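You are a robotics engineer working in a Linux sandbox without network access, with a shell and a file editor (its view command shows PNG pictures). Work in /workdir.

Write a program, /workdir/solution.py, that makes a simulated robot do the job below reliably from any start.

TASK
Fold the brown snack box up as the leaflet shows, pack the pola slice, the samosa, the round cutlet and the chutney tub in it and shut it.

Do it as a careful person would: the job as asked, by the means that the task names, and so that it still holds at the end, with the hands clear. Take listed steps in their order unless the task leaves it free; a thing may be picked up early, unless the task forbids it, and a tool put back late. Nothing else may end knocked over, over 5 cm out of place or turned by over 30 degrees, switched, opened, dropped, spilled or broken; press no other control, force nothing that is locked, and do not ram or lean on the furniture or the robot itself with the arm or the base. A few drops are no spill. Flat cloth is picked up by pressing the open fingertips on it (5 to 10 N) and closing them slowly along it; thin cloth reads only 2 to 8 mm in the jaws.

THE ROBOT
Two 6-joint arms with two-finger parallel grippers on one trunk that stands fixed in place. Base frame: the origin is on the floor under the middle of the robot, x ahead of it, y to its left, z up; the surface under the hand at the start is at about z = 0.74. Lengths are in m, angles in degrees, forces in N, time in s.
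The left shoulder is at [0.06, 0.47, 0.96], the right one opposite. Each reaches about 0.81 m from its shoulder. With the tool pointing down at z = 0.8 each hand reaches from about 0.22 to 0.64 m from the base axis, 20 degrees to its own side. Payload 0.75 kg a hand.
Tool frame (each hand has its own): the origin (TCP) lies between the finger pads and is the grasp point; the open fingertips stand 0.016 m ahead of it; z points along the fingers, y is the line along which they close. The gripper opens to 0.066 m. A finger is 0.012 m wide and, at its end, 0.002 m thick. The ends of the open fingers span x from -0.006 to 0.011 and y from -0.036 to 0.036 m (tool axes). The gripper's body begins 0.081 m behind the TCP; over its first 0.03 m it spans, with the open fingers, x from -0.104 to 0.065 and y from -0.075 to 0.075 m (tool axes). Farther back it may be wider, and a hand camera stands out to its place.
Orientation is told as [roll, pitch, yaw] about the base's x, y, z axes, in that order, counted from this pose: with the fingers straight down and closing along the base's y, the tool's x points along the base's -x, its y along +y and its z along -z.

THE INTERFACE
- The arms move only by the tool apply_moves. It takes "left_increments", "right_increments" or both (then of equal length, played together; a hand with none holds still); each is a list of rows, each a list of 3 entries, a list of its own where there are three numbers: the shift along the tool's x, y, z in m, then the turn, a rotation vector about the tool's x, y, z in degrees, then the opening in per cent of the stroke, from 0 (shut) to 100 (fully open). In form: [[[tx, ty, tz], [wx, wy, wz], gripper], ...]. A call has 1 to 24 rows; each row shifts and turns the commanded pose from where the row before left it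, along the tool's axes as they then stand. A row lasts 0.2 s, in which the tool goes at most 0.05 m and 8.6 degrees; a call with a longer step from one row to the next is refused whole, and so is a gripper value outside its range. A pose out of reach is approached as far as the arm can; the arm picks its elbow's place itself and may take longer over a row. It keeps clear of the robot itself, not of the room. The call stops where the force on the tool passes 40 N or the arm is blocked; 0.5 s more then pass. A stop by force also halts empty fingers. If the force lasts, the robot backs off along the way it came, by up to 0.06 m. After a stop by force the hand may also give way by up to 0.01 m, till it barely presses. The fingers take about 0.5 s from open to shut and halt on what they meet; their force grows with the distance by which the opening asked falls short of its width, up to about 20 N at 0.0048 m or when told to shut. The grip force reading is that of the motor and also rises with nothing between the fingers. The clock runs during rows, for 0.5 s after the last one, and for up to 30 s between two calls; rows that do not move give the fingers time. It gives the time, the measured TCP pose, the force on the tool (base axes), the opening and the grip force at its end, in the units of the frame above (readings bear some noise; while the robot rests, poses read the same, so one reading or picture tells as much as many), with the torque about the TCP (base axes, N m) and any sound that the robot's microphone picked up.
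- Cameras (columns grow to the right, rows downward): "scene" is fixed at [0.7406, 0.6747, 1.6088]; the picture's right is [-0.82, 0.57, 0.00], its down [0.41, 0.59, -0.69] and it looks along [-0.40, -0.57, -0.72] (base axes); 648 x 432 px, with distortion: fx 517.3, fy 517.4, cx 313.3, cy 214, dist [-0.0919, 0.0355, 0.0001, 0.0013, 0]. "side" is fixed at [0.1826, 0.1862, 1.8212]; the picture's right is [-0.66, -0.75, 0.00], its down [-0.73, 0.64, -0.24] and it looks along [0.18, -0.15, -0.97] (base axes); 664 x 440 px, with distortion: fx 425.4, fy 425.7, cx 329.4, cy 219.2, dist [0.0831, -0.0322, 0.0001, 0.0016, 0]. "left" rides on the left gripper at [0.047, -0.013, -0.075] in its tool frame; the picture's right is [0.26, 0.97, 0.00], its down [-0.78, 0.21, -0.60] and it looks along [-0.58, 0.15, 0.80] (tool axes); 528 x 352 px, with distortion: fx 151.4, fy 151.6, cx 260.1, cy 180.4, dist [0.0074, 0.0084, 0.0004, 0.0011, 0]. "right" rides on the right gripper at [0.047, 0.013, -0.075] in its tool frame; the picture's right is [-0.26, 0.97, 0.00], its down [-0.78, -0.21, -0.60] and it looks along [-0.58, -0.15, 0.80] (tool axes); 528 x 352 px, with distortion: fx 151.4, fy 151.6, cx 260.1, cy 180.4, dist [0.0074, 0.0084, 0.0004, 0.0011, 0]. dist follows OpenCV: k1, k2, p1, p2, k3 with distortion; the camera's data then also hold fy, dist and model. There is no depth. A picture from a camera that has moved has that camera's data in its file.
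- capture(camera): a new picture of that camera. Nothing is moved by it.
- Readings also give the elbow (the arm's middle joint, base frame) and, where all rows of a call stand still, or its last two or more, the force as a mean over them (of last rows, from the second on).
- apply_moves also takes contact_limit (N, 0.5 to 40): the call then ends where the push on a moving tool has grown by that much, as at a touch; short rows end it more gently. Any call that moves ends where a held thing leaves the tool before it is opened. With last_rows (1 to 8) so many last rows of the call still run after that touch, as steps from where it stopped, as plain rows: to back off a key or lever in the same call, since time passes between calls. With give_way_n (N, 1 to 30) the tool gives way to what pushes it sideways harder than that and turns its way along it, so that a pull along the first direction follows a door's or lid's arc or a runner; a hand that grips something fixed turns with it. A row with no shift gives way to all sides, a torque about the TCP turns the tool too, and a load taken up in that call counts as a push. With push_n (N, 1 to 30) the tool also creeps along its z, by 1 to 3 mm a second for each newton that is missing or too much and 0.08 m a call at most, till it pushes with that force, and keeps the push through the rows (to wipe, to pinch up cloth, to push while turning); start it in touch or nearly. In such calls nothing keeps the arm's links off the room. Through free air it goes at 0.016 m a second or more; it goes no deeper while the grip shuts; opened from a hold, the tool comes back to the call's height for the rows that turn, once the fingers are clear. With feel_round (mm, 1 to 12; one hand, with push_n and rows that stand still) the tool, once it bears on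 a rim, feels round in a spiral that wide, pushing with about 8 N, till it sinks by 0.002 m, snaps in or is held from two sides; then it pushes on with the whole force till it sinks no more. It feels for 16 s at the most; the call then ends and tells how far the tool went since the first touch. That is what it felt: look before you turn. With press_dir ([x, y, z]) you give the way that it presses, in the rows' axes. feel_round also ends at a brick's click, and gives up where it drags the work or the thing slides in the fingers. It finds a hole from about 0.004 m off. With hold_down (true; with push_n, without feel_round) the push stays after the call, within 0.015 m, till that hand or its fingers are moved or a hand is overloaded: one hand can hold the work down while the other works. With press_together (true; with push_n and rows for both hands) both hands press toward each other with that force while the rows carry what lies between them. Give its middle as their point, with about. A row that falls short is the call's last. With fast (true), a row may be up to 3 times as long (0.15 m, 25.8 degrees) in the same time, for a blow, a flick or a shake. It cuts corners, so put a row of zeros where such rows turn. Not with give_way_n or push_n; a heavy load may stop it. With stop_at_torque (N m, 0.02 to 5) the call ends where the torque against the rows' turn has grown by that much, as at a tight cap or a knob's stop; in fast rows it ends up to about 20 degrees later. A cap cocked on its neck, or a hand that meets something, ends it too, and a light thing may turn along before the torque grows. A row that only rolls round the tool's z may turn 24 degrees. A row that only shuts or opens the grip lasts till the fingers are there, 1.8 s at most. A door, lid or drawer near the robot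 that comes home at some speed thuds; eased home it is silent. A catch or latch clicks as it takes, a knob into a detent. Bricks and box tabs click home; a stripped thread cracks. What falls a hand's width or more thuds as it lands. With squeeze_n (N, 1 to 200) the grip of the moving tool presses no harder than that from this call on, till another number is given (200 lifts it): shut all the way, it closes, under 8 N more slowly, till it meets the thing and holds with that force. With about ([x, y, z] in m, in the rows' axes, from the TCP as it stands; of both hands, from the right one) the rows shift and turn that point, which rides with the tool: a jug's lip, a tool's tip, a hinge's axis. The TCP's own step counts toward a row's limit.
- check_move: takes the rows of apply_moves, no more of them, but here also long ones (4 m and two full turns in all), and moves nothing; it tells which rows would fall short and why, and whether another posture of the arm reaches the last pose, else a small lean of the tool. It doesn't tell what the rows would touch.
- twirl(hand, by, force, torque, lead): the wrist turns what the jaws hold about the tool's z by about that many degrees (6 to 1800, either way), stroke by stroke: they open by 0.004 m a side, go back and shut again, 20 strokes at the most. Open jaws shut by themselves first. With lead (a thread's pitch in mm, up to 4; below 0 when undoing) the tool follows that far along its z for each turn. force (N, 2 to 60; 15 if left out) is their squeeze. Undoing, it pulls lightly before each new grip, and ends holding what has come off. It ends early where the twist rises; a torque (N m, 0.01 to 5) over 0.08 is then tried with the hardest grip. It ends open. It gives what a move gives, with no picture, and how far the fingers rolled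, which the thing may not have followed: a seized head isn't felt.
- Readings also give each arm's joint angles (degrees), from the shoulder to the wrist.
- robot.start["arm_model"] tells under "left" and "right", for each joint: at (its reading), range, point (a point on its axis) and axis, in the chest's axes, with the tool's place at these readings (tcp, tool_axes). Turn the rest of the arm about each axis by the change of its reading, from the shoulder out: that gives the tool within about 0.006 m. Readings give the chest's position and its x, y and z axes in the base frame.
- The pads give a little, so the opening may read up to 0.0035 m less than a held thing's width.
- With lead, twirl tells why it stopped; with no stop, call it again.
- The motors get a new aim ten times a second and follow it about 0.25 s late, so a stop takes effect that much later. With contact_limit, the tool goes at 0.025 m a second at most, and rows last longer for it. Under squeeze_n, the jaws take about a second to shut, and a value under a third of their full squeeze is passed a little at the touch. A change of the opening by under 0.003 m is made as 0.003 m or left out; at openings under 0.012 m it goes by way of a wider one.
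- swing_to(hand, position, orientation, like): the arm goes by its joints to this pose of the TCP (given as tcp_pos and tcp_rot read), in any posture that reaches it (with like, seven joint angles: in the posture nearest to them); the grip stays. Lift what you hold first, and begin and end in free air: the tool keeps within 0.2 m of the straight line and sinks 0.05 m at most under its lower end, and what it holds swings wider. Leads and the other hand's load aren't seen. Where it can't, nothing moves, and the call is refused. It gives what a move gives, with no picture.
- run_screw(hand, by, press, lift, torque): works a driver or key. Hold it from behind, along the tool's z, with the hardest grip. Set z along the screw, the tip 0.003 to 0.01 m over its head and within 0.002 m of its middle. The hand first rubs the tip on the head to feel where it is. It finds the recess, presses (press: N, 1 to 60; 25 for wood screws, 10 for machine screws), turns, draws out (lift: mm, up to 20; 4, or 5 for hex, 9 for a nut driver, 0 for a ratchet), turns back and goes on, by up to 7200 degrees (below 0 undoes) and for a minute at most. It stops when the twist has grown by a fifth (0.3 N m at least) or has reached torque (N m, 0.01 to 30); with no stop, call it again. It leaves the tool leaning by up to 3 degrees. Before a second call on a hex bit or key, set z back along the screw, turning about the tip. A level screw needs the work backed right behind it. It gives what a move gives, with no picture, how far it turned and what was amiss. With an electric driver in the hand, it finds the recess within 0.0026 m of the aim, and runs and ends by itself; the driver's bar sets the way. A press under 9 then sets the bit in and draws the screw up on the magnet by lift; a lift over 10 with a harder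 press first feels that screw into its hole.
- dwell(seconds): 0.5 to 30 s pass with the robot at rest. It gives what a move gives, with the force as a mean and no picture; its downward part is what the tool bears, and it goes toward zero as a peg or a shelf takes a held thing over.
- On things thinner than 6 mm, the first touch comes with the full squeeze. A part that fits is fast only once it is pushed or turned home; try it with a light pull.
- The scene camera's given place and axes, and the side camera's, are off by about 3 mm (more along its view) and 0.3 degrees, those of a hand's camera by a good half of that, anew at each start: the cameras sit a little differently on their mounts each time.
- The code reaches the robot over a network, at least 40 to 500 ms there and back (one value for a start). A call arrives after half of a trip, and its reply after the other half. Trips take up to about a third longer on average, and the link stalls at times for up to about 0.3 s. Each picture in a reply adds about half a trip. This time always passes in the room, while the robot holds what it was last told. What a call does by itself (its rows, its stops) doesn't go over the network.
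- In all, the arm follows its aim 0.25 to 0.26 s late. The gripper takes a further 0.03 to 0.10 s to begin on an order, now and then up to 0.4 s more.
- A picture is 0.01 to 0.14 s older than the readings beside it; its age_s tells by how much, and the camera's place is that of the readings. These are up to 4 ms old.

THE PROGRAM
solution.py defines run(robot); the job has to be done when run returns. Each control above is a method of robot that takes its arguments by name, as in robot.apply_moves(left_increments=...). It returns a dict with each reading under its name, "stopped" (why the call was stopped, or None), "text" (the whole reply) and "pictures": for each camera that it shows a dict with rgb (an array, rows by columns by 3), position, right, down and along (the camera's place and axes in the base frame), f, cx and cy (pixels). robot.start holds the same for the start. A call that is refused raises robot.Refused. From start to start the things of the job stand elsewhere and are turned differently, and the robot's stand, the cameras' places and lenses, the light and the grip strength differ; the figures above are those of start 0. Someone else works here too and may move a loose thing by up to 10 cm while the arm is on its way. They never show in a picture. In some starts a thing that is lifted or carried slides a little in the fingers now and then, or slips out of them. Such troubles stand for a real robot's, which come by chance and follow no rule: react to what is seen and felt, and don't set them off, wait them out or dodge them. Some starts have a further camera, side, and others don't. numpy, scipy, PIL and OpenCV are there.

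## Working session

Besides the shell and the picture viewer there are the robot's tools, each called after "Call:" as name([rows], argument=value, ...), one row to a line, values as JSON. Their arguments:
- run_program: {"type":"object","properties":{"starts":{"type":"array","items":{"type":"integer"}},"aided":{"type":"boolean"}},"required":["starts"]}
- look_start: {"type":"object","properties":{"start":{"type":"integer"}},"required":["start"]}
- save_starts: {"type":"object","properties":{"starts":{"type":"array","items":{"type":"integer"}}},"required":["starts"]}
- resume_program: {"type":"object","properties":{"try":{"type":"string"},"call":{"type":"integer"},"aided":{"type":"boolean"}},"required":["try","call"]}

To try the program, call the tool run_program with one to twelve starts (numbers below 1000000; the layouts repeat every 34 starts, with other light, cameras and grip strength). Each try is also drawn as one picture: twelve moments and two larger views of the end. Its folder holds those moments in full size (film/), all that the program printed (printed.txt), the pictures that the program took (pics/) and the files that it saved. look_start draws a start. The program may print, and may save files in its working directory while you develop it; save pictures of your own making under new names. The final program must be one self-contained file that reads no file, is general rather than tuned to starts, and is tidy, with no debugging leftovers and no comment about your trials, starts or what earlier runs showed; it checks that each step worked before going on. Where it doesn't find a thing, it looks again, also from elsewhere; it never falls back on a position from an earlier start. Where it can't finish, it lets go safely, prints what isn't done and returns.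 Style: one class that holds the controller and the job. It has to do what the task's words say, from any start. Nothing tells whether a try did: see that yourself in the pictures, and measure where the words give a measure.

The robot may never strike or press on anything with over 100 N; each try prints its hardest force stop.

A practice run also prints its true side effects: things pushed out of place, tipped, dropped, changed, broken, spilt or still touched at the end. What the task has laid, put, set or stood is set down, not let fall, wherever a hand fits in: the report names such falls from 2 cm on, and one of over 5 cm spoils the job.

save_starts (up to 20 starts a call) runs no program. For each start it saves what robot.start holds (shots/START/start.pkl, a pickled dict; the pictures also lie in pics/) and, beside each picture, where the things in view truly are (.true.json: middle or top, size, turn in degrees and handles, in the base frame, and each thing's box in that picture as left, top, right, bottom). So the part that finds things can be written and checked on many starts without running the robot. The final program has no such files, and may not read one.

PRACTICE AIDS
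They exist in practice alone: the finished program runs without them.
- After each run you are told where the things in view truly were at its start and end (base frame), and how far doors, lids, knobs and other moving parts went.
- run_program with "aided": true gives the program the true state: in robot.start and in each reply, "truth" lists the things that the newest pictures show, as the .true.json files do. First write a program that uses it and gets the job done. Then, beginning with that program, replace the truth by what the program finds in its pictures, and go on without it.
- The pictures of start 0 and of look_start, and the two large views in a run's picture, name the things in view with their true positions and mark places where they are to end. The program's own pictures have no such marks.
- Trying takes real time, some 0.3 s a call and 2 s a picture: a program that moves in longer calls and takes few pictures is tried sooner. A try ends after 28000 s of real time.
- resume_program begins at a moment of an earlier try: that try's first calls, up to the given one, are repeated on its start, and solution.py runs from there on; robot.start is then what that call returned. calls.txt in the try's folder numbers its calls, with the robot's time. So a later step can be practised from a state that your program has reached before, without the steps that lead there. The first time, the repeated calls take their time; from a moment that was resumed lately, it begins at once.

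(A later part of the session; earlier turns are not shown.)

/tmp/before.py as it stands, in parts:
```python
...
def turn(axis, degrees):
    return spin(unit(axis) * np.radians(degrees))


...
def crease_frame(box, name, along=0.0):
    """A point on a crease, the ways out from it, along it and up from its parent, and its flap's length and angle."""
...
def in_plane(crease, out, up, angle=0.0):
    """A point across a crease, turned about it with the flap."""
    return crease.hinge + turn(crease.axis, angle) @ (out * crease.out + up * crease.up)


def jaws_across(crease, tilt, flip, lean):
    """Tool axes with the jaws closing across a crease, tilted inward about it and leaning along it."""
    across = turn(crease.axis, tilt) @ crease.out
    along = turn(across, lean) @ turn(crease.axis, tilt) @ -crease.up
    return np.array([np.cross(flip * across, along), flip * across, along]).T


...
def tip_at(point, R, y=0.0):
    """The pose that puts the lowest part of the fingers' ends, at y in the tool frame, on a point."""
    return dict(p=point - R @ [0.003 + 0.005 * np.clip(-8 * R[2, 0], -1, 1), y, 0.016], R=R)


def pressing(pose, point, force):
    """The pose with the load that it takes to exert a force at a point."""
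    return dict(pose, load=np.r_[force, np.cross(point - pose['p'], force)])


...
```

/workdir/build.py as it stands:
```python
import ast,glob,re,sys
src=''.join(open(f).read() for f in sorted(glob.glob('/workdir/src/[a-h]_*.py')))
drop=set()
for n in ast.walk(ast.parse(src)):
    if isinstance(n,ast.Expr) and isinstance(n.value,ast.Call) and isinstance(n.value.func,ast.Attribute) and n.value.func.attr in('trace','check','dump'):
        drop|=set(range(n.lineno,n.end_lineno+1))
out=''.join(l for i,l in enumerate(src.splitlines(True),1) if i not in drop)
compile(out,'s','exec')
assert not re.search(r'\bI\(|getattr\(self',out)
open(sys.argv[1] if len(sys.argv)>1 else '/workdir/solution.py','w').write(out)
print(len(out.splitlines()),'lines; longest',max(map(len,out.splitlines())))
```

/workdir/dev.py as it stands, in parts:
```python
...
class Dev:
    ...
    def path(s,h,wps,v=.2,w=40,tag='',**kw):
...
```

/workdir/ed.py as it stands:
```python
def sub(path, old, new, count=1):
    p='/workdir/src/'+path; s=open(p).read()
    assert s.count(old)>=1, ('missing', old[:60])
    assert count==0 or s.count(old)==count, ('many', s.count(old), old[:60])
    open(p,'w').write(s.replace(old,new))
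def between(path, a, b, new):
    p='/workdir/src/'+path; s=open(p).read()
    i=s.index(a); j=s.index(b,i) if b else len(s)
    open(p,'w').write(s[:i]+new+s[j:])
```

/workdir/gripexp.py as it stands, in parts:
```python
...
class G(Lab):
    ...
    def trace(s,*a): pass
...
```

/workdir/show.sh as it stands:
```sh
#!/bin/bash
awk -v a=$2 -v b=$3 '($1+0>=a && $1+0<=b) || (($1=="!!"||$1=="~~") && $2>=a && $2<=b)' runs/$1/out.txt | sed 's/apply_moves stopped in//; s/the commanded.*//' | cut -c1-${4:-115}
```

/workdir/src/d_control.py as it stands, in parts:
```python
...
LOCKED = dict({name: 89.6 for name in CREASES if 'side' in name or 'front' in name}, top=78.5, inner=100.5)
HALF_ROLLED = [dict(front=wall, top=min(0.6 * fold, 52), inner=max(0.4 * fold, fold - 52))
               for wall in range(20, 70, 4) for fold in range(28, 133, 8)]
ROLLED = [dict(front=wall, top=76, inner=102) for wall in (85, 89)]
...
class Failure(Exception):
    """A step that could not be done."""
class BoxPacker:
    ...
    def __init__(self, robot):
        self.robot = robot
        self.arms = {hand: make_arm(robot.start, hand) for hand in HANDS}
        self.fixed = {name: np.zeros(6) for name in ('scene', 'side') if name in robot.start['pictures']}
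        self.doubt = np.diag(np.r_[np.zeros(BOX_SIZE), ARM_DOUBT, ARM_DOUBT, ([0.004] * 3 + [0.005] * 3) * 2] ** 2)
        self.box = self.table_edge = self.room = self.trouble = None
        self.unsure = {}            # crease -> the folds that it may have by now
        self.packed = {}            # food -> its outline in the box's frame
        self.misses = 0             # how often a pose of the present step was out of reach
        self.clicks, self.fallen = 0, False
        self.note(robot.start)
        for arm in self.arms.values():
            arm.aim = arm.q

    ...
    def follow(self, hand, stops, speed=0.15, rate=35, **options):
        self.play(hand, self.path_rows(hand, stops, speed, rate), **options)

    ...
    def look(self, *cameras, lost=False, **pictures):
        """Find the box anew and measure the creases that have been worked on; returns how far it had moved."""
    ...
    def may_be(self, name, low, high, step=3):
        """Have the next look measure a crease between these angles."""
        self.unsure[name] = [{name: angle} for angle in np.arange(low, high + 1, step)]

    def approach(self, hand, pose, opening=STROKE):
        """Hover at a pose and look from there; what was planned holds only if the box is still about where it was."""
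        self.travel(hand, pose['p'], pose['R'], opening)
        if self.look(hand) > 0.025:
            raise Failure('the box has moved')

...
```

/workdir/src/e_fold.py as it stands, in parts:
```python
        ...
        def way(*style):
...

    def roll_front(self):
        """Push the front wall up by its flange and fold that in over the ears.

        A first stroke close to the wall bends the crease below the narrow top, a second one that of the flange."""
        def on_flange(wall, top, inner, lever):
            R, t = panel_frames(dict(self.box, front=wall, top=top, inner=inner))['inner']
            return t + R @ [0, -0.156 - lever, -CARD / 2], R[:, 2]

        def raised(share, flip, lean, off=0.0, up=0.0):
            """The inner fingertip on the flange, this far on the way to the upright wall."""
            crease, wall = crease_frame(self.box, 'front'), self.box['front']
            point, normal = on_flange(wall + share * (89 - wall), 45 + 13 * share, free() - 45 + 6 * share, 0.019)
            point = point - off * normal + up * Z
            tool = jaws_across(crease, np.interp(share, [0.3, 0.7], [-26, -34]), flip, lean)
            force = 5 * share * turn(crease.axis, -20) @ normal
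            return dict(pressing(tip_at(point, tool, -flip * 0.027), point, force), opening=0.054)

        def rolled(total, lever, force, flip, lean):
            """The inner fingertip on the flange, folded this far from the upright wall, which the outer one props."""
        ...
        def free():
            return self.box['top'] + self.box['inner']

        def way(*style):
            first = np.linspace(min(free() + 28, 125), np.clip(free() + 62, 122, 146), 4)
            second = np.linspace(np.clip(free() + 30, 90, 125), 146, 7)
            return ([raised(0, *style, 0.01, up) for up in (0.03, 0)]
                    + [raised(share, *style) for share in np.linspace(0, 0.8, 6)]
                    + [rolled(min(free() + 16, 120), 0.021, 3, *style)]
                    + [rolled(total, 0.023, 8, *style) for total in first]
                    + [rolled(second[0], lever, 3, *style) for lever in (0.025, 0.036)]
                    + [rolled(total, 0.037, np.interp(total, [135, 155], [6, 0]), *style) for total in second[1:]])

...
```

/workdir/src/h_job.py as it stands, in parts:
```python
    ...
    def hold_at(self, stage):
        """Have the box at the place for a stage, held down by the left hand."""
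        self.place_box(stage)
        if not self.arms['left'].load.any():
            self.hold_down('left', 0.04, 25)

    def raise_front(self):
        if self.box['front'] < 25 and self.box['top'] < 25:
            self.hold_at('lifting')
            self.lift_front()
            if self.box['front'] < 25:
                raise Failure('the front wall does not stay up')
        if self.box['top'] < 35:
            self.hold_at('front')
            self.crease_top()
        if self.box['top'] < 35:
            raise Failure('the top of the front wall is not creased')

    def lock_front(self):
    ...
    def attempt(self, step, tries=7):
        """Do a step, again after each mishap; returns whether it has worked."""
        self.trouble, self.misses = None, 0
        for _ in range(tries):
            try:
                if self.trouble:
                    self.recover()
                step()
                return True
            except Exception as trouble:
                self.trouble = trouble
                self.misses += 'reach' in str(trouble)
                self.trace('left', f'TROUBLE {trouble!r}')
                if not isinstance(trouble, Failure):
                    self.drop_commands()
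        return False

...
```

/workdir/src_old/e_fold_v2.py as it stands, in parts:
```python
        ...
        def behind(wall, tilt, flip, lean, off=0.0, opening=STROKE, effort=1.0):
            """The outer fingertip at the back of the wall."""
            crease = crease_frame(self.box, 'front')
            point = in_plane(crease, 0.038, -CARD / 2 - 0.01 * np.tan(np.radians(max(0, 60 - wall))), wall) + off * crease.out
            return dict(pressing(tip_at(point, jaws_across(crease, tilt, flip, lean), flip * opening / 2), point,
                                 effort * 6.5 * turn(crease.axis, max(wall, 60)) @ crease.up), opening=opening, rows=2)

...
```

```bash
cd /workdir; cat > /tmp/e4.py <<'E'
import sys; sys.path.insert(0,'/workdir')
from ed import *
sub('e_fold.py', '''    def roll_front(self):''', '''    def behind_front(self, goal, flip, lean):
        """The way on which the outer finger pushes the front wall up to an angle, with its flange free in the jaws."""
        def pose(wall, off=0.0, up=0.0):
            slope = turn(crease.axis, max(wall, 56))
            point = in_plane(crease, 0.048, -CARD / 2, wall) - 0.012 * slope @ crease.out + off * crease.out
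            point[2] = max(point[2], TABLE + 0.005) + up
            return dict(pressing(tip_at(point, jaws_across(crease, -34, flip, lean), flip * STROKE / 2), point,
                                 min(5, (wall - start) / 8) * slope @ crease.up), opening=STROKE)

        crease, start = crease_frame(self.box, 'front'), self.box['front']
        return [pose(start, 0.018, 0.055), pose(start, 0.018)] + [pose(wall) for wall in np.linspace(start, goal, 7)]

    def push_front(self):
        """Push a front wall that lies too low to be rolled further up, and let it come back."""
        hand = 'right'
        style = self.style(hand, functools.partial(self.behind_front, 84))
        if style is None:
            raise Failure('the front wall is out of reach')
        self.approach(hand, self.behind_front(84, *style)[0])
        stops = self.behind_front(84, *style)
        self.may_be('front', 15, 60, 2)
        self.follow(hand, stops[1:] + [dict(rows=8)], speed=0.06)
        self.trace(hand, 'pushed')
        self.follow(hand, stops[-2::-1], speed=0.08)
        self.trace(hand, 'off')
        self.look(hand)

    def roll_front(self):''')
sub('e_fold.py', '''            return ([raised(0, *style, 0.01, up) for up in (0.03, 0)]
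                    + [raised(share, *style) for share in np.linspace(0, 0.8, 6)]
                    + [rolled(min''', '''            rising = (self.behind_front(89, *style) if free() > 86 else
                      [raised(0, *style, 0.01, up) for up in (0.03, 0)]
                      + [raised(share, *style) for share in np.linspace(0, 0.8, 6)])
            return (rising + [rolled(min''')
sub('e_fold.py', '''        A first stroke close to the wall bends the crease below the narrow top, a second one that of the flange."""''',
'''        A first stroke close to the wall bends the crease below the narrow top, a second one that of the flange. A flange
        that is already well folded would run into the ears if pressed, so then the wall is pushed up from behind."""''')
sub('h_job.py', '''            self.hold_at('front')
            self.roll_front()
''', '''            self.hold_at('front')
            if self.box['front'] < 27:
                self.push_front()
            self.roll_front()
''')
sub('d_control.py', '''HALF_ROLLED = [dict(front=wall, top=min(0.6 * fold, 52), inner=max(0.4 * fold, fold - 52))
               for wall in range(20, 70, 4) for fold in range(28, 133, 8)]''', '''HALF_ROLLED = [dict(front=wall, top=top, inner=fold - top) for wall in range(16, 70, 4) for fold in range(28, 133, 8)
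               for top in (min(0.6 * fold, 52), fold - 4)[:1 + (68 <= fold <= 108)]]''')
E
python3 /tmp/e4.py
```

```text
(no output)
```

Call:
resume_program(try="runs/161_start2062", call=457, aided=true)

```text
start 2062: the program ran to its end; ended at 976 s after 91 calls; force stops 0; side effects: none; picture: runs/165_start2062/film.png
truly, at the start (base frame, m): brown snack box middle [0.396, 0.133, 0.741], turned -22.0 degrees; pola slice middle [0.551, -0.187, 0.761], turned -94.0 degrees; brown snack box inside top [0.397, 0.135, 0.743], turned -22.0 degrees; samosa middle [0.469, -0.183, 0.759], turned -94.0 degrees; round cutlet middle [0.384, -0.177, 0.759], turned 86.0 degrees; chutney tub middle [0.302, -0.172, 0.761], turned -94.0 degrees; brown snack box left front ear middle [0.236, 0.061, 0.741], turned to -0.0 degrees (shut 90.0, open 0.0); small white board middle [0.426, -0.18, 0.745], turned -94.0 degrees; brown snack box front wall middle [0.348, 0.017, 0.741], turned to -0.0 degrees (shut 90.0, open 0.0); brown snack box left side middle [0.284, 0.179, 0.741], turned to 0.0 degrees (shut 90.0, open 0.0); brown snack box wall top middle [0.338, -0.009, 0.741], turned to -0.0 degrees (shut 90.0, open 0.0); brown snack box inner wall middle [0.328, -0.033, 0.741], turned to 0.0 degrees (shut 90.0, open 0.0); brown snack box right front ear middle [0.459, -0.031, 0.741], turned to -0.0 degrees (shut 90.0, open 0.0); brown snack box left back ear middle [0.332, 0.295, 0.741], turned to 0.0 degrees (shut 90.0, open 0.0); brown snack box right side middle [0.508, 0.087, 0.741], turned to 0.0 degrees (shut 90.0, open 0.0); brown snack box back wall middle [0.444, 0.249, 0.741], turned to -0.0 degrees (shut 90.0, open 0.0)
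truly, at the end (base frame, m): brown snack box middle [0.387, 0.084, 0.741], turned 3.0 degrees; pola slice middle [0.551, -0.187, 0.761], turned -94.0 degrees; brown snack box inside top [0.387, 0.086, 0.743], turned 3.0 degrees; samosa middle [0.469, -0.183, 0.759], turned -94.0 degrees; round cutlet middle [0.384, -0.177, 0.759], turned 86.0 degrees; chutney tub middle [0.302, -0.172, 0.761], turned -94.0 degrees; brown snack box inner wall middle [0.393, -0.023, 0.797], turned to -2.1 degrees (shut 90.0, open 0.0); brown snack box wall top middle [0.394, -0.045, 0.781], turned to 93.7 degrees (shut 90.0, open 0.0); brown snack box front wall middle [0.393, -0.033, 0.76], turned to 50.7 degrees (shut 90.0, open 0.0); brown snack box right front ear middle [0.461, -0.012, 0.768], turned to 86.5 degrees (shut 90.0, open 0.0); brown snack box left back ear middle [0.31, 0.178, 0.768], turned to 89.4 degrees (shut 90.0, open 0.0); brown snack box left front ear middle [0.323, -0.019, 0.768], turned to 86.9 degrees (shut 90.0, open 0.0); brown snack box back wall middle [0.38, 0.21, 0.742], turned to 0.1 degrees (shut 90.0, open 0.0); brown snack box right back ear middle [0.452, 0.187, 0.767], turned to 87.7 degrees (shut 90.0, open 0.0); brown snack box left side middle [0.288, 0.079, 0.766], turned to 85.2 degrees (shut 90.0, open 0.0); brown snack box right side middle [0.485, 0.09, 0.766], turned to 85.8 degrees (shut 90.0, open 0.0)
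truly, parts that move: brown snack box left front ear turns from 90 (shut) to 0 (open) degrees: -0 at the start, -0 to 123.5 on the way, 86.9 at the end; brown snack box front wall turns from 90 (shut) to 0 (open) degrees: -0 at the start, -0.1 to 91.4 on the way, 50.7 at the end; brown snack box left side turns from 90 (shut) to 0 (open) degrees: 0 at the start, 0 to 92.1 on the way, 85.2 at the end; brown snack box wall top turns from 90 (shut) to 0 (open) degrees: -0 at the start, -0 to 125.5 on the way, 93.7 at the end; brown snack box inner wall turns from 90 (shut) to 0 (open) degrees: 0 at the start, -2.1 to 12.4 on the way, -2.1 at the end; brown snack box right front ear turns from 90 (shut) to 0 (open) degrees: -0 at the start, -0 to 123.5 on the way, 86.5 at the end; brown snack box left back ear turns from 90 (shut) to 0 (open) degrees: 0 at the start, 0 to 89.5 on the way, 89.4 at the end; brown snack box right side turns from 90 (shut) to 0 (open) degrees: 0 at the start, 0 to 92.1 on the way, 85.8 at the end
```

```bash
cd /workdir; cut -c1-125 runs/165_*/out.txt | sed 's/apply_moves stopped in//; s/the commanded.*//' | head -100
```

```text
front=17 top=93 inner=3 ns=83 fs=84 nfe=87 ffe=86 nbe=90 fbe=88 T=383,84,2
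387 BADFIT 0.86 d -3,0 0.1 front=30/17! top=52/93! inner=81/3!
389 FIT 0.89 d -2,1 0.2 front=22/17! top=88/93 inner=4/3
== locking the front wall
392 FIT 0.67 d -3,1 0.4 
394 hold l 0,46,16 e 0,0,-1 F -1,-1,24 o 40.1 T=383,83,2
397 FIT 0.81 d -2,0 0.4 
398 pushed r 3,-86,68 e 0,2,-1 F -3,-9,2 o 66.0 front=88 top=78 inner=1 nfe=106 ffe=104
399 off r 3,-140,92 e 0,0,-1 F 0,0,-2 o 66.0 front=34 top=79 nfe=87 ffe=86
402 FIT 0.76 d -2,1 0.2 front=36/34 top=88/79!
405 FIT 0.69 d -1,3 -0.0 front=32/34 top=84/79
411 roll 54 r 4,-169,57 e 1,-1,3 F -5,-2,5 o 54.4 front=0 top=104 inner=2
412 roll 54 r 6,-164,56 e 3,-6,-2 F -4,-2,2 o 54.1 front=6 top=97
413 roll 54 r 5,-154,56 e 2,-5,-5 F -3,-4,1 o 53.9 front=14 top=91
414 roll 54 r 5,-143,55 e 2,-4,-4 F -1,-1,1 o 53.9 
415 roll 54 r 4,-134,51 e 1,-5,-6 F -1,-4,3 o 54.2 front=15 top=96
416 roll 54 r 4,-134,43 e 1,-14,-11 F -6,-10,6 o 54.7 front=5 top=126
417 off r 11,-106,90 e 8,-9,-5 F 0,0,-3 o 66.0 front=23 top=93
418 BADFIT 0.82 d -2,1 0.4 front=30/23! top=82/93! inner=5/2
419 TROUBLE Failure('the tabs of the front wall have not clicked') l 0,96,91 e 0,0,-3 F 3,-3,-1 o 39.9 
    lock_front < attempt
425 BADFIT 0.87 d -2,1 0.2 front=32/23! top=52/93! inner=80/2!
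427 FIT 0.90 d -2,1 0.3 front=27/23 top=88/93 inner=4/2
430 FIT 0.67 d -3,1 0.6 
432 hold l -1,47,16 e -1,0,-1 F -2,2,26 o 40.1 T=384,83,2
435 FIT 0.81 d -3,0 0.2 
436 pushed r 1,-87,68 e -2,1,-1 F -3,-9,0 o 66.0 front=86 top=79 inner=1 nfe=103 ffe=102
437 off r 4,-138,98 e 1,0,0 F 1,0,-1 o 66.0 front=36 nfe=87 ffe=86
440 FIT 0.78 d -3,0 0.3 front=39/36 top=88/79!
442 FIT 0.65 d 0,2 -0.0 front=35/36 top=84/79!
446 roll 54 r 4,-167,55 e 1,-2,0 F -3,-2,3 o 54.1 front=34 top=85
447 roll 54 r 3,-157,59 e 0,-1,0 F -4,-3,1 o 53.9 front=43 top=88
448 roll 54 r 2,-147,59 e -1,-1,-2 F -3,-5,2 o 53.9 front=50 top=96
449 roll 54 r 1,-137,59 e -2,0,-1 F 1,0,1 o 54.1 front=51 top=101
450 roll 54 r 1,-127,56 e -2,1,-1 F -1,-1,5 o 54.1 front=61 ns=85 fs=85 nfe=99 ffe=98
451 roll 54 r 1,-119,53 e -2,0,0 F -5,-4,4 o 54.1 front=70 ns=87 fs=87 nfe=111 ffe=110
452 roll 31 r 1,-101,62 e -2,-5,3 F -10,-19,12 o 32.5 front=80 top=95 inner=8 ns=92 fs=92 nfe=122 ffe=122
453 roll 30 r 3,-97,65 e 0,-5,8 F -12,-19,22 o 32.3 T=385,84,3
454 roll 28 r 4,-93,68 e 1,-2,14 F -11,-18,24 o 30.1 front=81 top=96 inner=6 nfe=124 ffe=124
455 roll 23 r 4,-88,69 e 1,3,18 F -2,-6,24 o 24.1 front=91 top=93 inner=-1 nfe=111 ffe=112 T=386,84,3
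456 roll 20 r 4,-89,69 e 1,3,22 F -1,-4,21 o 21.3 
457 roll 32 r 4,-85,70 e 1,5,14 F 4,1,9 o 32.0 top=91 ns=90 fs=90 nfe=106 ffe=105
458 roll 42 r 3,-79,69 e 0,5,16 F -4,-9,15 o 42.5 top=89 nfe=104 ffe=103
459 roll 41 r 3,-79,69 e 0,5,20 F 0,0,24 o 42.3 
460 roll 38 r 4,-81,69 e 1,4,23 F -1,-2,27 o 39.3 
461 roll 35 r 4,-82,69 e 1,2,26 F -10,-14,28 o 36.0 inner=0
462 roll 32 r 4,-83,69 e 1,3,28 F -5,-7,32 o 33.8 
463 roll 30 r 4,-84,69 e 1,3,31 F -7,-12,28 o 32.0 
464 roll 27 r 4,-85,69 e 1,3,33 F -6,-13,24 o 29.6 
465 pinch r 4,-85,67 e 1,12,32 F -8,-8,23 o 27.4 top=86 inner=12
466 pinch r 6,-90,68 e 3,7,33 F -5,-7,25 o 0.0 top=96 inner=0 ns=92 fs=92 T=386,85,3
467 pinch r 7,-93,68 e 4,4,33 F -5,-8,22 o 0.0 
468 off r 1,-97,93 e -2,0,-2 F 0,0,-3 o 66.0 front=51 top=94 inner=-2 ns=85 fs=86 nfe=87 ffe=86
471 FIT 0.82 d -2,0 0.0 front=52/51
472 TROUBLE Failure('the tabs of the front wall have not clicked') l -3,94,93 e 0,-1,-1 F 3,-2,-2 o 39.9 T=387,84,3
    lock_front < attempt
GAVE UP
```

```bash
cd /workdir; cat > /tmp/e5.py <<'E'
import sys; sys.path.insert(0,'/workdir')
from ed import *
sub('e_fold.py', "if free() > 86 else", "if from_behind else")
sub('e_fold.py', '''        hand = 'right'
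        style = self.style(hand, lambda *style: way(*style) + [''', '''        hand, from_behind = 'right', free() > 78
        style = self.style(hand, lambda *style: way(*style) + [''')
E
python3 /tmp/e5.py
```

```text
(no output)
```

Call:
resume_program(try="runs/161_start2062", call=457, aided=true)

```text
start 2062: the program ran to its end; ended at 910 s after 63 calls; force stops 0; side effects: none; picture: runs/166_start2062/film.png
truly, at the start (base frame, m): brown snack box middle [0.396, 0.133, 0.741], turned -22.0 degrees; pola slice middle [0.551, -0.187, 0.761], turned -94.0 degrees; brown snack box inside top [0.397, 0.135, 0.743], turned -22.0 degrees; samosa middle [0.469, -0.183, 0.759], turned -94.0 degrees; round cutlet middle [0.384, -0.177, 0.759], turned 86.0 degrees; chutney tub middle [0.302, -0.172, 0.761], turned -94.0 degrees; brown snack box left front ear middle [0.236, 0.061, 0.741], turned to -0.0 degrees (shut 90.0, open 0.0); small white board middle [0.426, -0.18, 0.745], turned -94.0 degrees; brown snack box front wall middle [0.348, 0.017, 0.741], turned to -0.0 degrees (shut 90.0, open 0.0); brown snack box left side middle [0.284, 0.179, 0.741], turned to 0.0 degrees (shut 90.0, open 0.0); brown snack box wall top middle [0.338, -0.009, 0.741], turned to -0.0 degrees (shut 90.0, open 0.0); brown snack box inner wall middle [0.328, -0.033, 0.741], turned to 0.0 degrees (shut 90.0, open 0.0); brown snack box right front ear middle [0.459, -0.031, 0.741], turned to -0.0 degrees (shut 90.0, open 0.0); brown snack box left back ear middle [0.332, 0.295, 0.741], turned to 0.0 degrees (shut 90.0, open 0.0); brown snack box right side middle [0.508, 0.087, 0.741], turned to 0.0 degrees (shut 90.0, open 0.0); brown snack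 box back wall middle [0.444, 0.249, 0.741], turned to -0.0 degrees (shut 90.0, open 0.0)
truly, at the end (base frame, m): brown snack box middle [0.384, 0.087, 0.741], turned 3.0 degrees; pola slice middle [0.551, -0.187, 0.761], turned -94.0 degrees; brown snack box inside top [0.384, 0.088, 0.743], turned 3.0 degrees; samosa middle [0.469, -0.183, 0.759], turned -94.0 degrees; round cutlet middle [0.384, -0.177, 0.759], turned 86.0 degrees; chutney tub middle [0.302, -0.172, 0.761], turned -94.0 degrees; brown snack box wall top middle [0.389, -0.012, 0.79], turned to 83.0 degrees (shut 90.0, open 0.0); brown snack box inner wall middle [0.389, -0.008, 0.767], turned to 96.1 degrees (shut 90.0, open 0.0); brown snack box front wall middle [0.389, -0.015, 0.766], turned to 89.4 degrees (shut 90.0, open 0.0); brown snack box right front ear middle [0.457, -0.008, 0.766], turned to 89.6 degrees (shut 90.0, open 0.0); brown snack box left front ear middle [0.322, -0.015, 0.766], turned to 89.6 degrees (shut 90.0, open 0.0); brown snack box left back ear middle [0.309, 0.181, 0.766], turned to 89.4 degrees (shut 90.0, open 0.0); brown snack box back wall middle [0.378, 0.212, 0.742], turned to 0.0 degrees (shut 90.0, open 0.0); brown snack box right back ear middle [0.449, 0.189, 0.766], turned to 87.7 degrees (shut 90.0, open 0.0); brown snack box right side middle [0.481, 0.092, 0.766], turned to 88.9 degrees (shut 90.0, open 0.0); brown snack box left side middle [0.287, 0.082, 0.766], turned to 88.9 degrees (shut 90.0, open 0.0)
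truly, parts that move: brown snack box left front ear turns from 90 (shut) to 0 (open) degrees: -0 at the start, -0 to 108.2 on the way, 89.6 at the end; brown snack box front wall turns from 90 (shut) to 0 (open) degrees: -0 at the start, -0 to 91.3 on the way, 89.4 at the end; brown snack box left side turns from 90 (shut) to 0 (open) degrees: 0 at the start, 0 to 91.7 on the way, 88.9 at the end; brown snack box wall top turns from 90 (shut) to 0 (open) degrees: -0 at the start, -0 to 99.4 on the way, 83 at the end; brown snack box inner wall turns from 90 (shut) to 0 (open) degrees: 0 at the start, 0 to 107.8 on the way, 96.1 at the end; brown snack box right front ear turns from 90 (shut) to 0 (open) degrees: -0 at the start, -0 to 108.4 on the way, 89.6 at the end; brown snack box left back ear turns from 90 (shut) to 0 (open) degrees: 0 at the start, 0 to 89.5 on the way, 89.4 at the end; brown snack box right side turns from 90 (shut) to 0 (open) degrees: 0 at the start, 0 to 91.7 on the way, 88.9 at the end
```

```bash
cd /workdir; cut -c1-125 runs/166_*/out.txt | sed 's/apply_moves stopped in//; s/the commanded.*//' | tail -n +8 | head -100
```

```text
398 pushed r 2,-86,68 e -1,2,-1 F -4,-10,1 o 66.0 front=88 top=78 inner=1 nfe=106 ffe=105
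399 off r 3,-139,91 e 0,1,-2 F 0,0,-2 o 66.0 front=34 top=79 inner=0 nfe=87 ffe=86
402 FIT 0.78 d -2,0 0.2 front=37/34 top=88/79!
405 FIT 0.69 d 1,2 0.0 front=33/34 top=84/79!
411 roll 66 r 3,-120,50 e 0,-2,2 F -3,-2,2 o 66.0 
412 roll 66 r 5,-115,56 e 2,-2,2 F -1,-1,-2 o 66.0 front=42
413 roll 66 r 5,-107,63 e 2,0,3 F 0,-1,-3 o 66.0 front=55
414 roll 66 r 4,-102,67 e 1,0,3 F -1,-4,-1 o 66.0 front=65
415 roll 66 r 3,-94,71 e 0,2,4 F -3,-7,1 o 66.0 front=78 nfe=90 ffe=89
416 roll 66 r 3,-89,71 e 0,2,3 F -4,-8,1 o 66.0 front=86 top=77 nfe=99 ffe=99
417 roll 66 r 3,-86,72 e 0,-1,2 F -3,-9,2 o 66.0 front=91 top=75 ns=85 fs=85 nfe=106 ffe=105
418 roll 31 r 6,-93,67 e 3,3,8 F -5,-9,9 o 30.9 inner=7 nfe=108 ffe=108 T=385,85,3
419 roll 30 r 6,-91,63 e 3,1,6 F -3,-5,11 o 30.9 top=90 inner=9 ns=92 fs=92 nfe=107 ffe=106
420 roll 28 r 5,-88,65 e 2,2,10 F -4,-6,12 o 29.2 inner=10
421 roll 23 r 5,-88,65 e 2,3,14 F -4,-7,17 o 28.6 
422 roll 20 r 6,-89,64 e 3,3,17 F 0,-3,14 o 26.4 top=88 inner=13 nfe=106 ffe=105
423 roll 32 r 6,-88,63 e 3,3,7 F 6,3,3 o 32.6 top=91 inner=8 ffe=104
424 roll 42 r 4,-84,62 e 1,0,9 F -7,-12,9 o 41.7 front=88 top=93 inner=11 nfe=102 ffe=100
425 roll 41 r 4,-84,61 e 1,0,11 F -3,-4,16 o 41.7 top=92 inner=14 T=385,86,3
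426 roll 38 r 5,-84,60 e 2,1,14 F -2,-3,17 o 41.1 top=91 inner=16 nfe=101
427 roll 35 r 5,-85,59 e 2,0,16 F -3,-6,20 o 39.4 top=89 inner=20
428 roll 32 r 5,-86,58 e 2,-1,18 F -5,-8,20 o 35.0 front=89 top=86 inner=27 nfe=99 ffe=99
429 roll 30 r 5,-87,58 e 2,1,20 F -3,-5,16 o 34.7 
430 roll 27 r 5,-88,58 e 2,1,22 F -2,-6,14 o 29.8 front=91 inner=29
   !! 431  row 3 (right hand): the held thing left the tool; 
435 pinch r 4,-91,43 e 1,6,8 F 2,4,7 o 24.1 top=99 inner=53 nfe=90 ffe=90
436 pinch r 4,-91,42 e 1,6,6 F -1,-1,8 o 21.3 top=98 inner=58
437 pinch r 4,-95,44 e 1,2,8 F 2,3,5 o 17.3 front=89 inner=61
438 pinch r 1,-91,36 e -2,5,1 F -3,-3,4 o 24.8 inner=60
439 pinch r 1,-92,37 e -2,5,2 F -5,-5,5 o 19.4 front=90 top=81 inner=83 ns=89 fs=89 nfe=91
440 pinch r 2,-98,37 e -1,-1,2 F 3,3,5 o 8.3 top=72 inner=108 nfe=90 T=385,87,3
   ~~ 441 ['heard: click, click']
441 pinch r 2,-96,36 e -1,1,1 F -6,-7,7 o 9.4 top=82 inner=98
442 off r 2,-96,92 e -1,1,-4 F 0,0,-2 o 66.0 front=89 inner=96 T=384,87,3
443 FIT 0.67 d -3,0 0.1 
dump 444 step 6 real 71s
```

```bash
cd /workdir; cat > /tmp/e6.py <<'E'
import sys; sys.path.insert(0,'/workdir')
from ed import *
sub('e_fold.py', "hand, from_behind = 'right', free() > 78", "hand, from_behind = 'right', free() > 78 and (self.box['top'] > 65 or self.failures % 3 == 2)")
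sub('e_fold.py', '''            force = 5 * share * turn(crease.axis, -20) @ normal
            return dict(pressing(tip_at(point, tool, -flip * 0.027), point, force), opening=0.054)''',
'''            force, opening = 5 * share * turn(crease.axis, -20) @ normal, 0.054 - off / 2
            return dict(pressing(tip_at(point, tool, -flip * opening / 2), point, force), opening=opening)''')
sub('e_fold.py', "raised(0, *style, 0.01, up)", "raised(0, *style, 0.019, up)")
sub('e_fold.py', '''        A first stroke close to the wall bends the crease below the narrow top, a second one that of the flange. A flange
        that is already well folded would run into the ears if pressed, so then the wall is pushed up from behind."""''',
'''        A first stroke close to the wall bends the crease below the narrow top, a second one that of the flange.
        A flange that is folded far already may run into the ears if pressed; then the wall is pushed from behind."""''')
sub('h_job.py', '''        self.trouble, self.misses = None, 0
        for _ in range(tries):
''', '''        self.trouble, self.misses = None, 0
        for self.failures in range(tries):
''')
sub('d_control.py', '''        self.misses = 0             # how often a pose of the present step was out of reach
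''', '''        self.failures = 0           # how often the present step has failed
        self.misses = 0             # how often a pose of it was out of reach
''')
sub('h_job.py', '''        self.trouble, self.misses = None, 0
        for self.failures in range(tries):
''', '''        self.trouble, self.failures, self.misses = None, 0, 0
        while self.failures < tries:
''')
sub('h_job.py', '''                self.trouble = trouble
''', '''                self.trouble = trouble
                self.failures += 1
''')
E
python3 /tmp/e6.py; grep -n "def way" -A12 src/e_fold.py | sed -n 14,30p; python3 build.py; python3 unused.py; awk 'length>120' solution.py | head; python3 -c "import solution"; cp solution.py keep/solution_167.py; cp -r src keep/src_167
```

```text
--
348:        def way(*style):
349-            first = np.linspace(min(free() + 28, 125), np.clip(free() + 62, 122, 146), 4)
350-            second = np.linspace(np.clip(free() + 30, 90, 125), 146, 7)
351-            rising = (self.behind_front(89, *style) if from_behind else
352-                      [raised(0, *style, 0.019, up) for up in (0.03, 0)]
353-                      + [raised(share, *style) for share in np.linspace(0, 0.8, 6)])
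354-            return (rising + [rolled(min(free() + 16, 120), 0.021, 3, *style)]
355-                    + [rolled(total, 0.023, 8, *style) for total in first]
356-                    + [rolled(second[0], lever, 3, *style) for lever in (0.025, 0.036)]
357-                    + [rolled(total, 0.037, np.interp(total, [135, 155], [6, 0]), *style) for total in second[1:]])
358-
359-        hand, from_behind = 'right', free() > 78 and (self.box['top'] > 65 or self.failures % 3 == 2)
360-        style = self.style(hand, lambda *style: way(*style) + [
2189 lines; longest 120
unused def run
unused def __init__
['unit', 'turn', 'rotvec', 'yaw_of', '__init__', 'follow', 'picture', 'packed_outlines', 'free_spots', 'raise_sides', 'turn_ears', 'crease_flange', 'raise_front', 'lock_front', 'fold_lid_flaps', 'raise_back', 'shut_lid', 'run']
[]
```

Call:
run_program(starts=[2064,2065,2066,2067,2068,2069,2070,2071,2072,2088,2089,2096])

```text
start 2064: the program ran to its end; ended at 1379 s after 861 calls; force stops 0; side effects: none; picture: runs/167_start2064/film.png
truly, at the start (base frame, m): brown snack box middle [0.432, 0.163, 0.741], turned -7.0 degrees; pola slice middle [0.349, -0.217, 0.761], turned 85.0 degrees; brown snack box inside top [0.433, 0.164, 0.743], turned -7.0 degrees; samosa middle [0.432, -0.223, 0.759], turned 85.0 degrees; round cutlet middle [0.516, -0.23, 0.759], turned -95.0 degrees; chutney tub middle [0.598, -0.237, 0.761], turned 85.0 degrees; brown snack box left side middle [0.313, 0.178, 0.741], turned to 0.0 degrees (shut 90.0, open 0.0); brown snack box left front ear middle [0.296, 0.052, 0.741], turned to -0.0 degrees (shut 90.0, open 0.0); brown snack box front wall middle [0.416, 0.038, 0.741], turned to -0.0 degrees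 (shut 90.0, open 0.0); small white board middle [0.474, -0.227, 0.745], turned 85.0 degrees; brown snack box wall top middle [0.413, 0.011, 0.741], turned to -0.0 degrees (shut 90.0, open 0.0); brown snack box inner wall middle [0.409, -0.016, 0.741], turned to 0.0 degrees (shut 90.0, open 0.0); brown snack box left back ear middle [0.329, 0.302, 0.741], turned to 0.0 degrees (shut 90.0, open 0.0); brown snack box back wall middle [0.449, 0.287, 0.741], turned to -0.0 degrees (shut 90.0, open 0.0); brown snack box right side middle [0.552, 0.147, 0.741], turned to 0.0 degrees (shut 90.0, open 0.0); brown snack box right front ear middle [0.535, 0.021, 0.741], turned to -0.0 degrees (shut 90.0, open 0.0)
truly, at the end (base frame, m): brown snack box middle [0.396, 0.03, 0.741], turned -1.0 degrees; pola slice middle [0.436, 0.072, 0.754], turned -93.0 degrees; brown snack box inside top [0.396, 0.032, 0.743], turned -1.0 degrees; samosa middle [0.361, 0.071, 0.752], turned -17.0 degrees; small white board middle [0.474, -0.226, 0.745], turned 85.0 degrees; green napkin middle [0.638, -0.413, 0.763], its own corners [[0.653, -0.417, 0.741], [0.671, -0.31, 0.741], [0.606, -0.345, 0.754], [0.621, -0.533, 0.741]], 23% lying open; brown snack box wall top middle [0.395, -0.069, 0.79], turned to 80.0 degrees (shut 90.0, open 0.0); brown snack box left front ear middle [0.327, -0.068, 0.766], turned to 89.6 degrees (shut 90.0, open 0.0); brown snack box front wall middle [0.395, -0.072, 0.766], turned to 89.5 degrees (shut 90.0, open 0.0)
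truly, parts that move: brown snack box left side turns from 90 (shut) to 0 (open) degrees: 0 at the start, 0 to 146.8 on the way, 89.6 at the end; brown snack box left front ear turns from 90 (shut) to 0 (open) degrees: -0 at the start, -27.9 to 151.9 on the way, 89.6 at the end; brown snack box front wall turns from 90 (shut) to 0 (open) degrees: -0 at the start, -0.2 to 90.9 on the way, 89.5 at the end; brown snack box wall top turns from 90 (shut) to 0 (open) degrees: -0 at the start, -1 to 97.8 on the way, 80 at the end; brown snack box inner wall turns from 90 (shut) to 0 (open) degrees: 0 at the start, -0.2 to 111.1 on the way, 99.1 at the end; brown snack box left back ear turns from 90 (shut) to 0 (open) degrees: 0 at the start, -27.9 to 155.9 on the way, 90.1 at the end; brown snack box back wall turns from 90 (shut) to 0 (open) degrees: -0 at the start, -1.4 to 90.5 on the way, 87.5 at the end; brown snack box right side turns from 90 (shut) to 0 (open) degrees: 0 at the start, 0 to 147.8 on the way, 89.6 at the end
The box is folded, packed and shut.

start 2065: the program ran to its end; ended at 1567 s after 869 calls; force stops 0; side effects: none; picture: runs/167_start2065/film.png
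truly, at the start (base frame, m): brown snack box middle [0.517, 0.215, 0.741], turned -20.0 degrees; pola slice middle [0.474, -0.352, 0.761], turned -174.0 degrees; brown snack box inside top [0.518, 0.217, 0.743], turned -20.0 degrees; samosa middle [0.464, -0.27, 0.759], turned -174.0 degrees; round cutlet middle [0.455, -0.186, 0.759], turned 6.0 degrees; chutney tub middle [0.446, -0.103, 0.761], turned -174.0 degrees; small white board middle [0.46, -0.228, 0.745], turned -174.0 degrees; brown snack box left front ear middle [0.36, 0.138, 0.741], turned to -0.0 degrees (shut 90.0, open 0.0); brown snack box inner wall middle [0.454, 0.046, 0.741], turned to 0.0 degrees (shut 90.0, open 0.0); brown snack box left side middle [0.404, 0.257, 0.741], turned to 0.0 degrees (shut 90.0, open 0.0); brown snack box wall top middle [0.463, 0.072, 0.741], turned to -0.0 degrees (shut 90.0, open 0.0); brown snack box front wall middle [0.473, 0.097, 0.741], turned to -0.0 degrees (shut 90.0, open 0.0); brown snack box right front ear middle [0.585, 0.054, 0.741], turned to -0.0 degrees (shut 90.0, open 0.0)
truly, at the end (base frame, m): brown snack box middle [0.396, 0.079, 0.741], turned -1.0 degrees; pola slice middle [0.426, 0.117, 0.754], turned 59.0 degrees; brown snack box inside top [0.396, 0.081, 0.743], turned -1.0 degrees; samosa middle [0.366, 0.113, 0.752], turned -132.0 degrees; round cutlet middle [0.435, 0.034, 0.752], turned -129.0 degrees; small white board middle [0.46, -0.228, 0.745], turned -174.0 degrees
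truly, parts that move: brown snack box left front ear turns from 90 (shut) to 0 (open) degrees: -0 at the start, -26.8 to 153.6 on the way, 89.6 at the end; brown snack box inner wall turns from 90 (shut) to 0 (open) degrees: 0 at the start, -0.1 to 110.4 on the way, 99.3 at the end; brown snack box left side turns from 90 (shut) to 0 (open) degrees: 0 at the start, -0.2 to 146.4 on the way, 89.5 at the end; brown snack box wall top turns from 90 (shut) to 0 (open) degrees: -0 at the start, -0.1 to 98.1 on the way, 80.1 at the end; brown snack box front wall turns from 90 (shut) to 0 (open) degrees: -0 at the start, -0.2 to 90.7 on the way, 89.5 at the end; brown snack box right front ear turns from 90 (shut) to 0 (open) degrees: -0 at the start, -21.9 to 151.8 on the way, 89.6 at the end; brown snack box left lid wing turns from 90 (shut) to 0 (open) degrees: 0 at the start, -0.3 to 164 on the way, 88.9 at the end; brown snack box left back ear turns from 90 (shut) to 0 (open) degrees: 0 at the start, -26.8 to 157.2 on the way, 90.1 at the end
The box is folded, packed and shut.

start 2066: the program ran to its end; ended at 1668 s after 944 calls; force stops 3, the hardest at 40 N; side effects: none; picture: runs/167_start2066/film.png
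truly, at the start (base frame, m): brown snack box middle [0.439, 0.092, 0.741], turned 12.0 degrees; pola slice middle [0.559, -0.199, 0.761], turned -86.0 degrees; brown snack box inside top [0.438, 0.094, 0.743], turned 12.0 degrees; samosa middle [0.476, -0.204, 0.759], turned -86.0 degrees; round cutlet middle [0.392, -0.21, 0.759], turned 94.0 degrees; chutney tub middle [0.309, -0.215, 0.761], turned -86.0 degrees; brown snack box left side middle [0.321, 0.067, 0.741], turned to 0.0 degrees (shut 90.0, open 0.0); brown snack box left back ear middle [0.295, 0.19, 0.741], turned to 0.0 degrees (shut 90.0, open 0.0); brown snack box left front ear middle [0.347, -0.057, 0.741], turned to -0.0 degrees (shut 90.0, open 0.0); brown snack box back wall middle [0.412, 0.215, 0.741], turned to -0.0 degrees (shut 90.0, open 0.0); brown snack box front wall middle [0.465, -0.031, 0.741], turned to -0.0 degrees (shut 90.0, open 0.0); brown snack box wall top middle [0.471, -0.057, 0.741], turned to -0.0 degrees (shut 90.0, open 0.0); brown snack box right side middle [0.557, 0.118, 0.741], turned to 0.0 degrees (shut 90.0, open 0.0); brown snack box inner wall middle [0.476, -0.084, 0.741], turned to 0.0 degrees (shut 90.0, open 0.0); brown snack box left lid wing middle [0.278, 0.313, 0.741], turned to 0.0 degrees (shut 90.0, open 0.0); brown snack box right back ear middle [0.53, 0.24, 0.741], turned to 0.0 degrees (shut 90.0, open 0.0)
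truly, at the end (base frame, m): brown snack box middle [0.38, 0.021, 0.741], turned -1.0 degrees; brown snack box inside top [0.38, 0.022, 0.743], turned -1.0 degrees; round cutlet middle [0.421, -0.022, 0.752], turned -58.0 degrees; chutney tub middle [0.339, -0.02, 0.754], turned -73.0 degrees; small white board middle [0.434, -0.207, 0.745], turned -86.0 degrees; green napkin middle [0.638, -0.413, 0.763], its own corners [[0.653, -0.417, 0.741], [0.671, -0.31, 0.741], [0.606, -0.345, 0.754], [0.621, -0.533, 0.741]], 23% lying open; brown snack box wall top middle [0.379, -0.078, 0.79], turned to 80.8 degrees (shut 90.0, open 0.0); brown snack box left front ear middle [0.311, -0.077, 0.766], turned to 89.6 degrees (shut 90.0, open 0.0); brown snack box front wall middle [0.379, -0.081, 0.766], turned to 89.5 degrees (shut 90.0, open 0.0)
truly, parts that move: brown snack box left side turns from 90 (shut) to 0 (open) degrees: 0 at the start, 0 to 149.8 on the way, 89.6 at the end; brown snack box left back ear turns from 90 (shut) to 0 (open) degrees: 0 at the start, -41.6 to 155.1 on the way, 89.7 at the end; brown snack box left front ear turns from 90 (shut) to 0 (open) degrees: -0 at the start, -41.6 to 152.7 on the way, 89.6 at the end; brown snack box back wall turns from 90 (shut) to 0 (open) degrees: -0 at the start, -1.2 to 90.5 on the way, 87.6 at the end; brown snack box front wall turns from 90 (shut) to 0 (open) degrees: -0 at the start, -0.3 to 90.6 on the way, 89.5 at the end; brown snack box wall top turns from 90 (shut) to 0 (open) degrees: -0 at the start, -1.1 to 97.9 on the way, 80.8 at the end; brown snack box right side turns from 90 (shut) to 0 (open) degrees: 0 at the start, 0 to 149.9 on the way, 89.6 at the end; brown snack box inner wall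 turns from 90 (shut) to 0 (open) degrees: 0 at the start, -0.1 to 111.4 on the way, 98.2 at the end
The box is folded, packed and shut.

start 2067: the program ran to its end; ended at 1780 s after 984 calls; force stops 3, the hardest at 40 N; side effects: none; picture: runs/167_start2067/film.png
truly, at the start (base frame, m): brown snack box middle [0.452, 0.177, 0.742], turned -18.0 degrees; pola slice middle [0.38, -0.231, 0.761], turned 104.0 degrees; brown snack box inside top [0.452, 0.179, 0.743], turned -18.0 degrees; samosa middle [0.46, -0.21, 0.759], turned 104.0 degrees; round cutlet middle [0.542, -0.19, 0.759], turned -76.0 degrees; chutney tub middle [0.623, -0.17, 0.761], turned 104.0 degrees; small white board middle [0.501, -0.2, 0.745], turned 104.0 degrees; brown snack box left front ear middle [0.297, 0.095, 0.742], turned to -0.0 degrees (shut 90.0, open 0.0); brown snack box left side middle [0.337, 0.216, 0.742], turned to -0.0 degrees (shut 90.0, open 0.0); green napkin middle [0.638, -0.414, 0.763], its own corners [[0.653, -0.417, 0.741], [0.671, -0.31, 0.741], [0.606, -0.345, 0.754], [0.621, -0.533, 0.741]], 23% lying open; brown snack box front wall middle [0.412, 0.058, 0.742], turned to -0.0 degrees (shut 90.0, open 0.0); brown snack box wall top middle [0.403, 0.032, 0.742], turned to 0.0 degrees (shut 90.0, open 0.0); brown snack box inner wall middle [0.395, 0.006, 0.742], turned to 0.0 degrees (shut 90.0, open 0.0); brown snack box right front ear middle [0.526, 0.018, 0.742], turned to -0.0 degrees (shut 90.0, open 0.0); brown snack box left back ear middle [0.377, 0.334, 0.742], turned to 0.0 degrees (shut 90.0, open 0.0); brown snack box back wall middle [0.491, 0.297, 0.742], turned to -0.0 degrees (shut 90.0, open 0.0)
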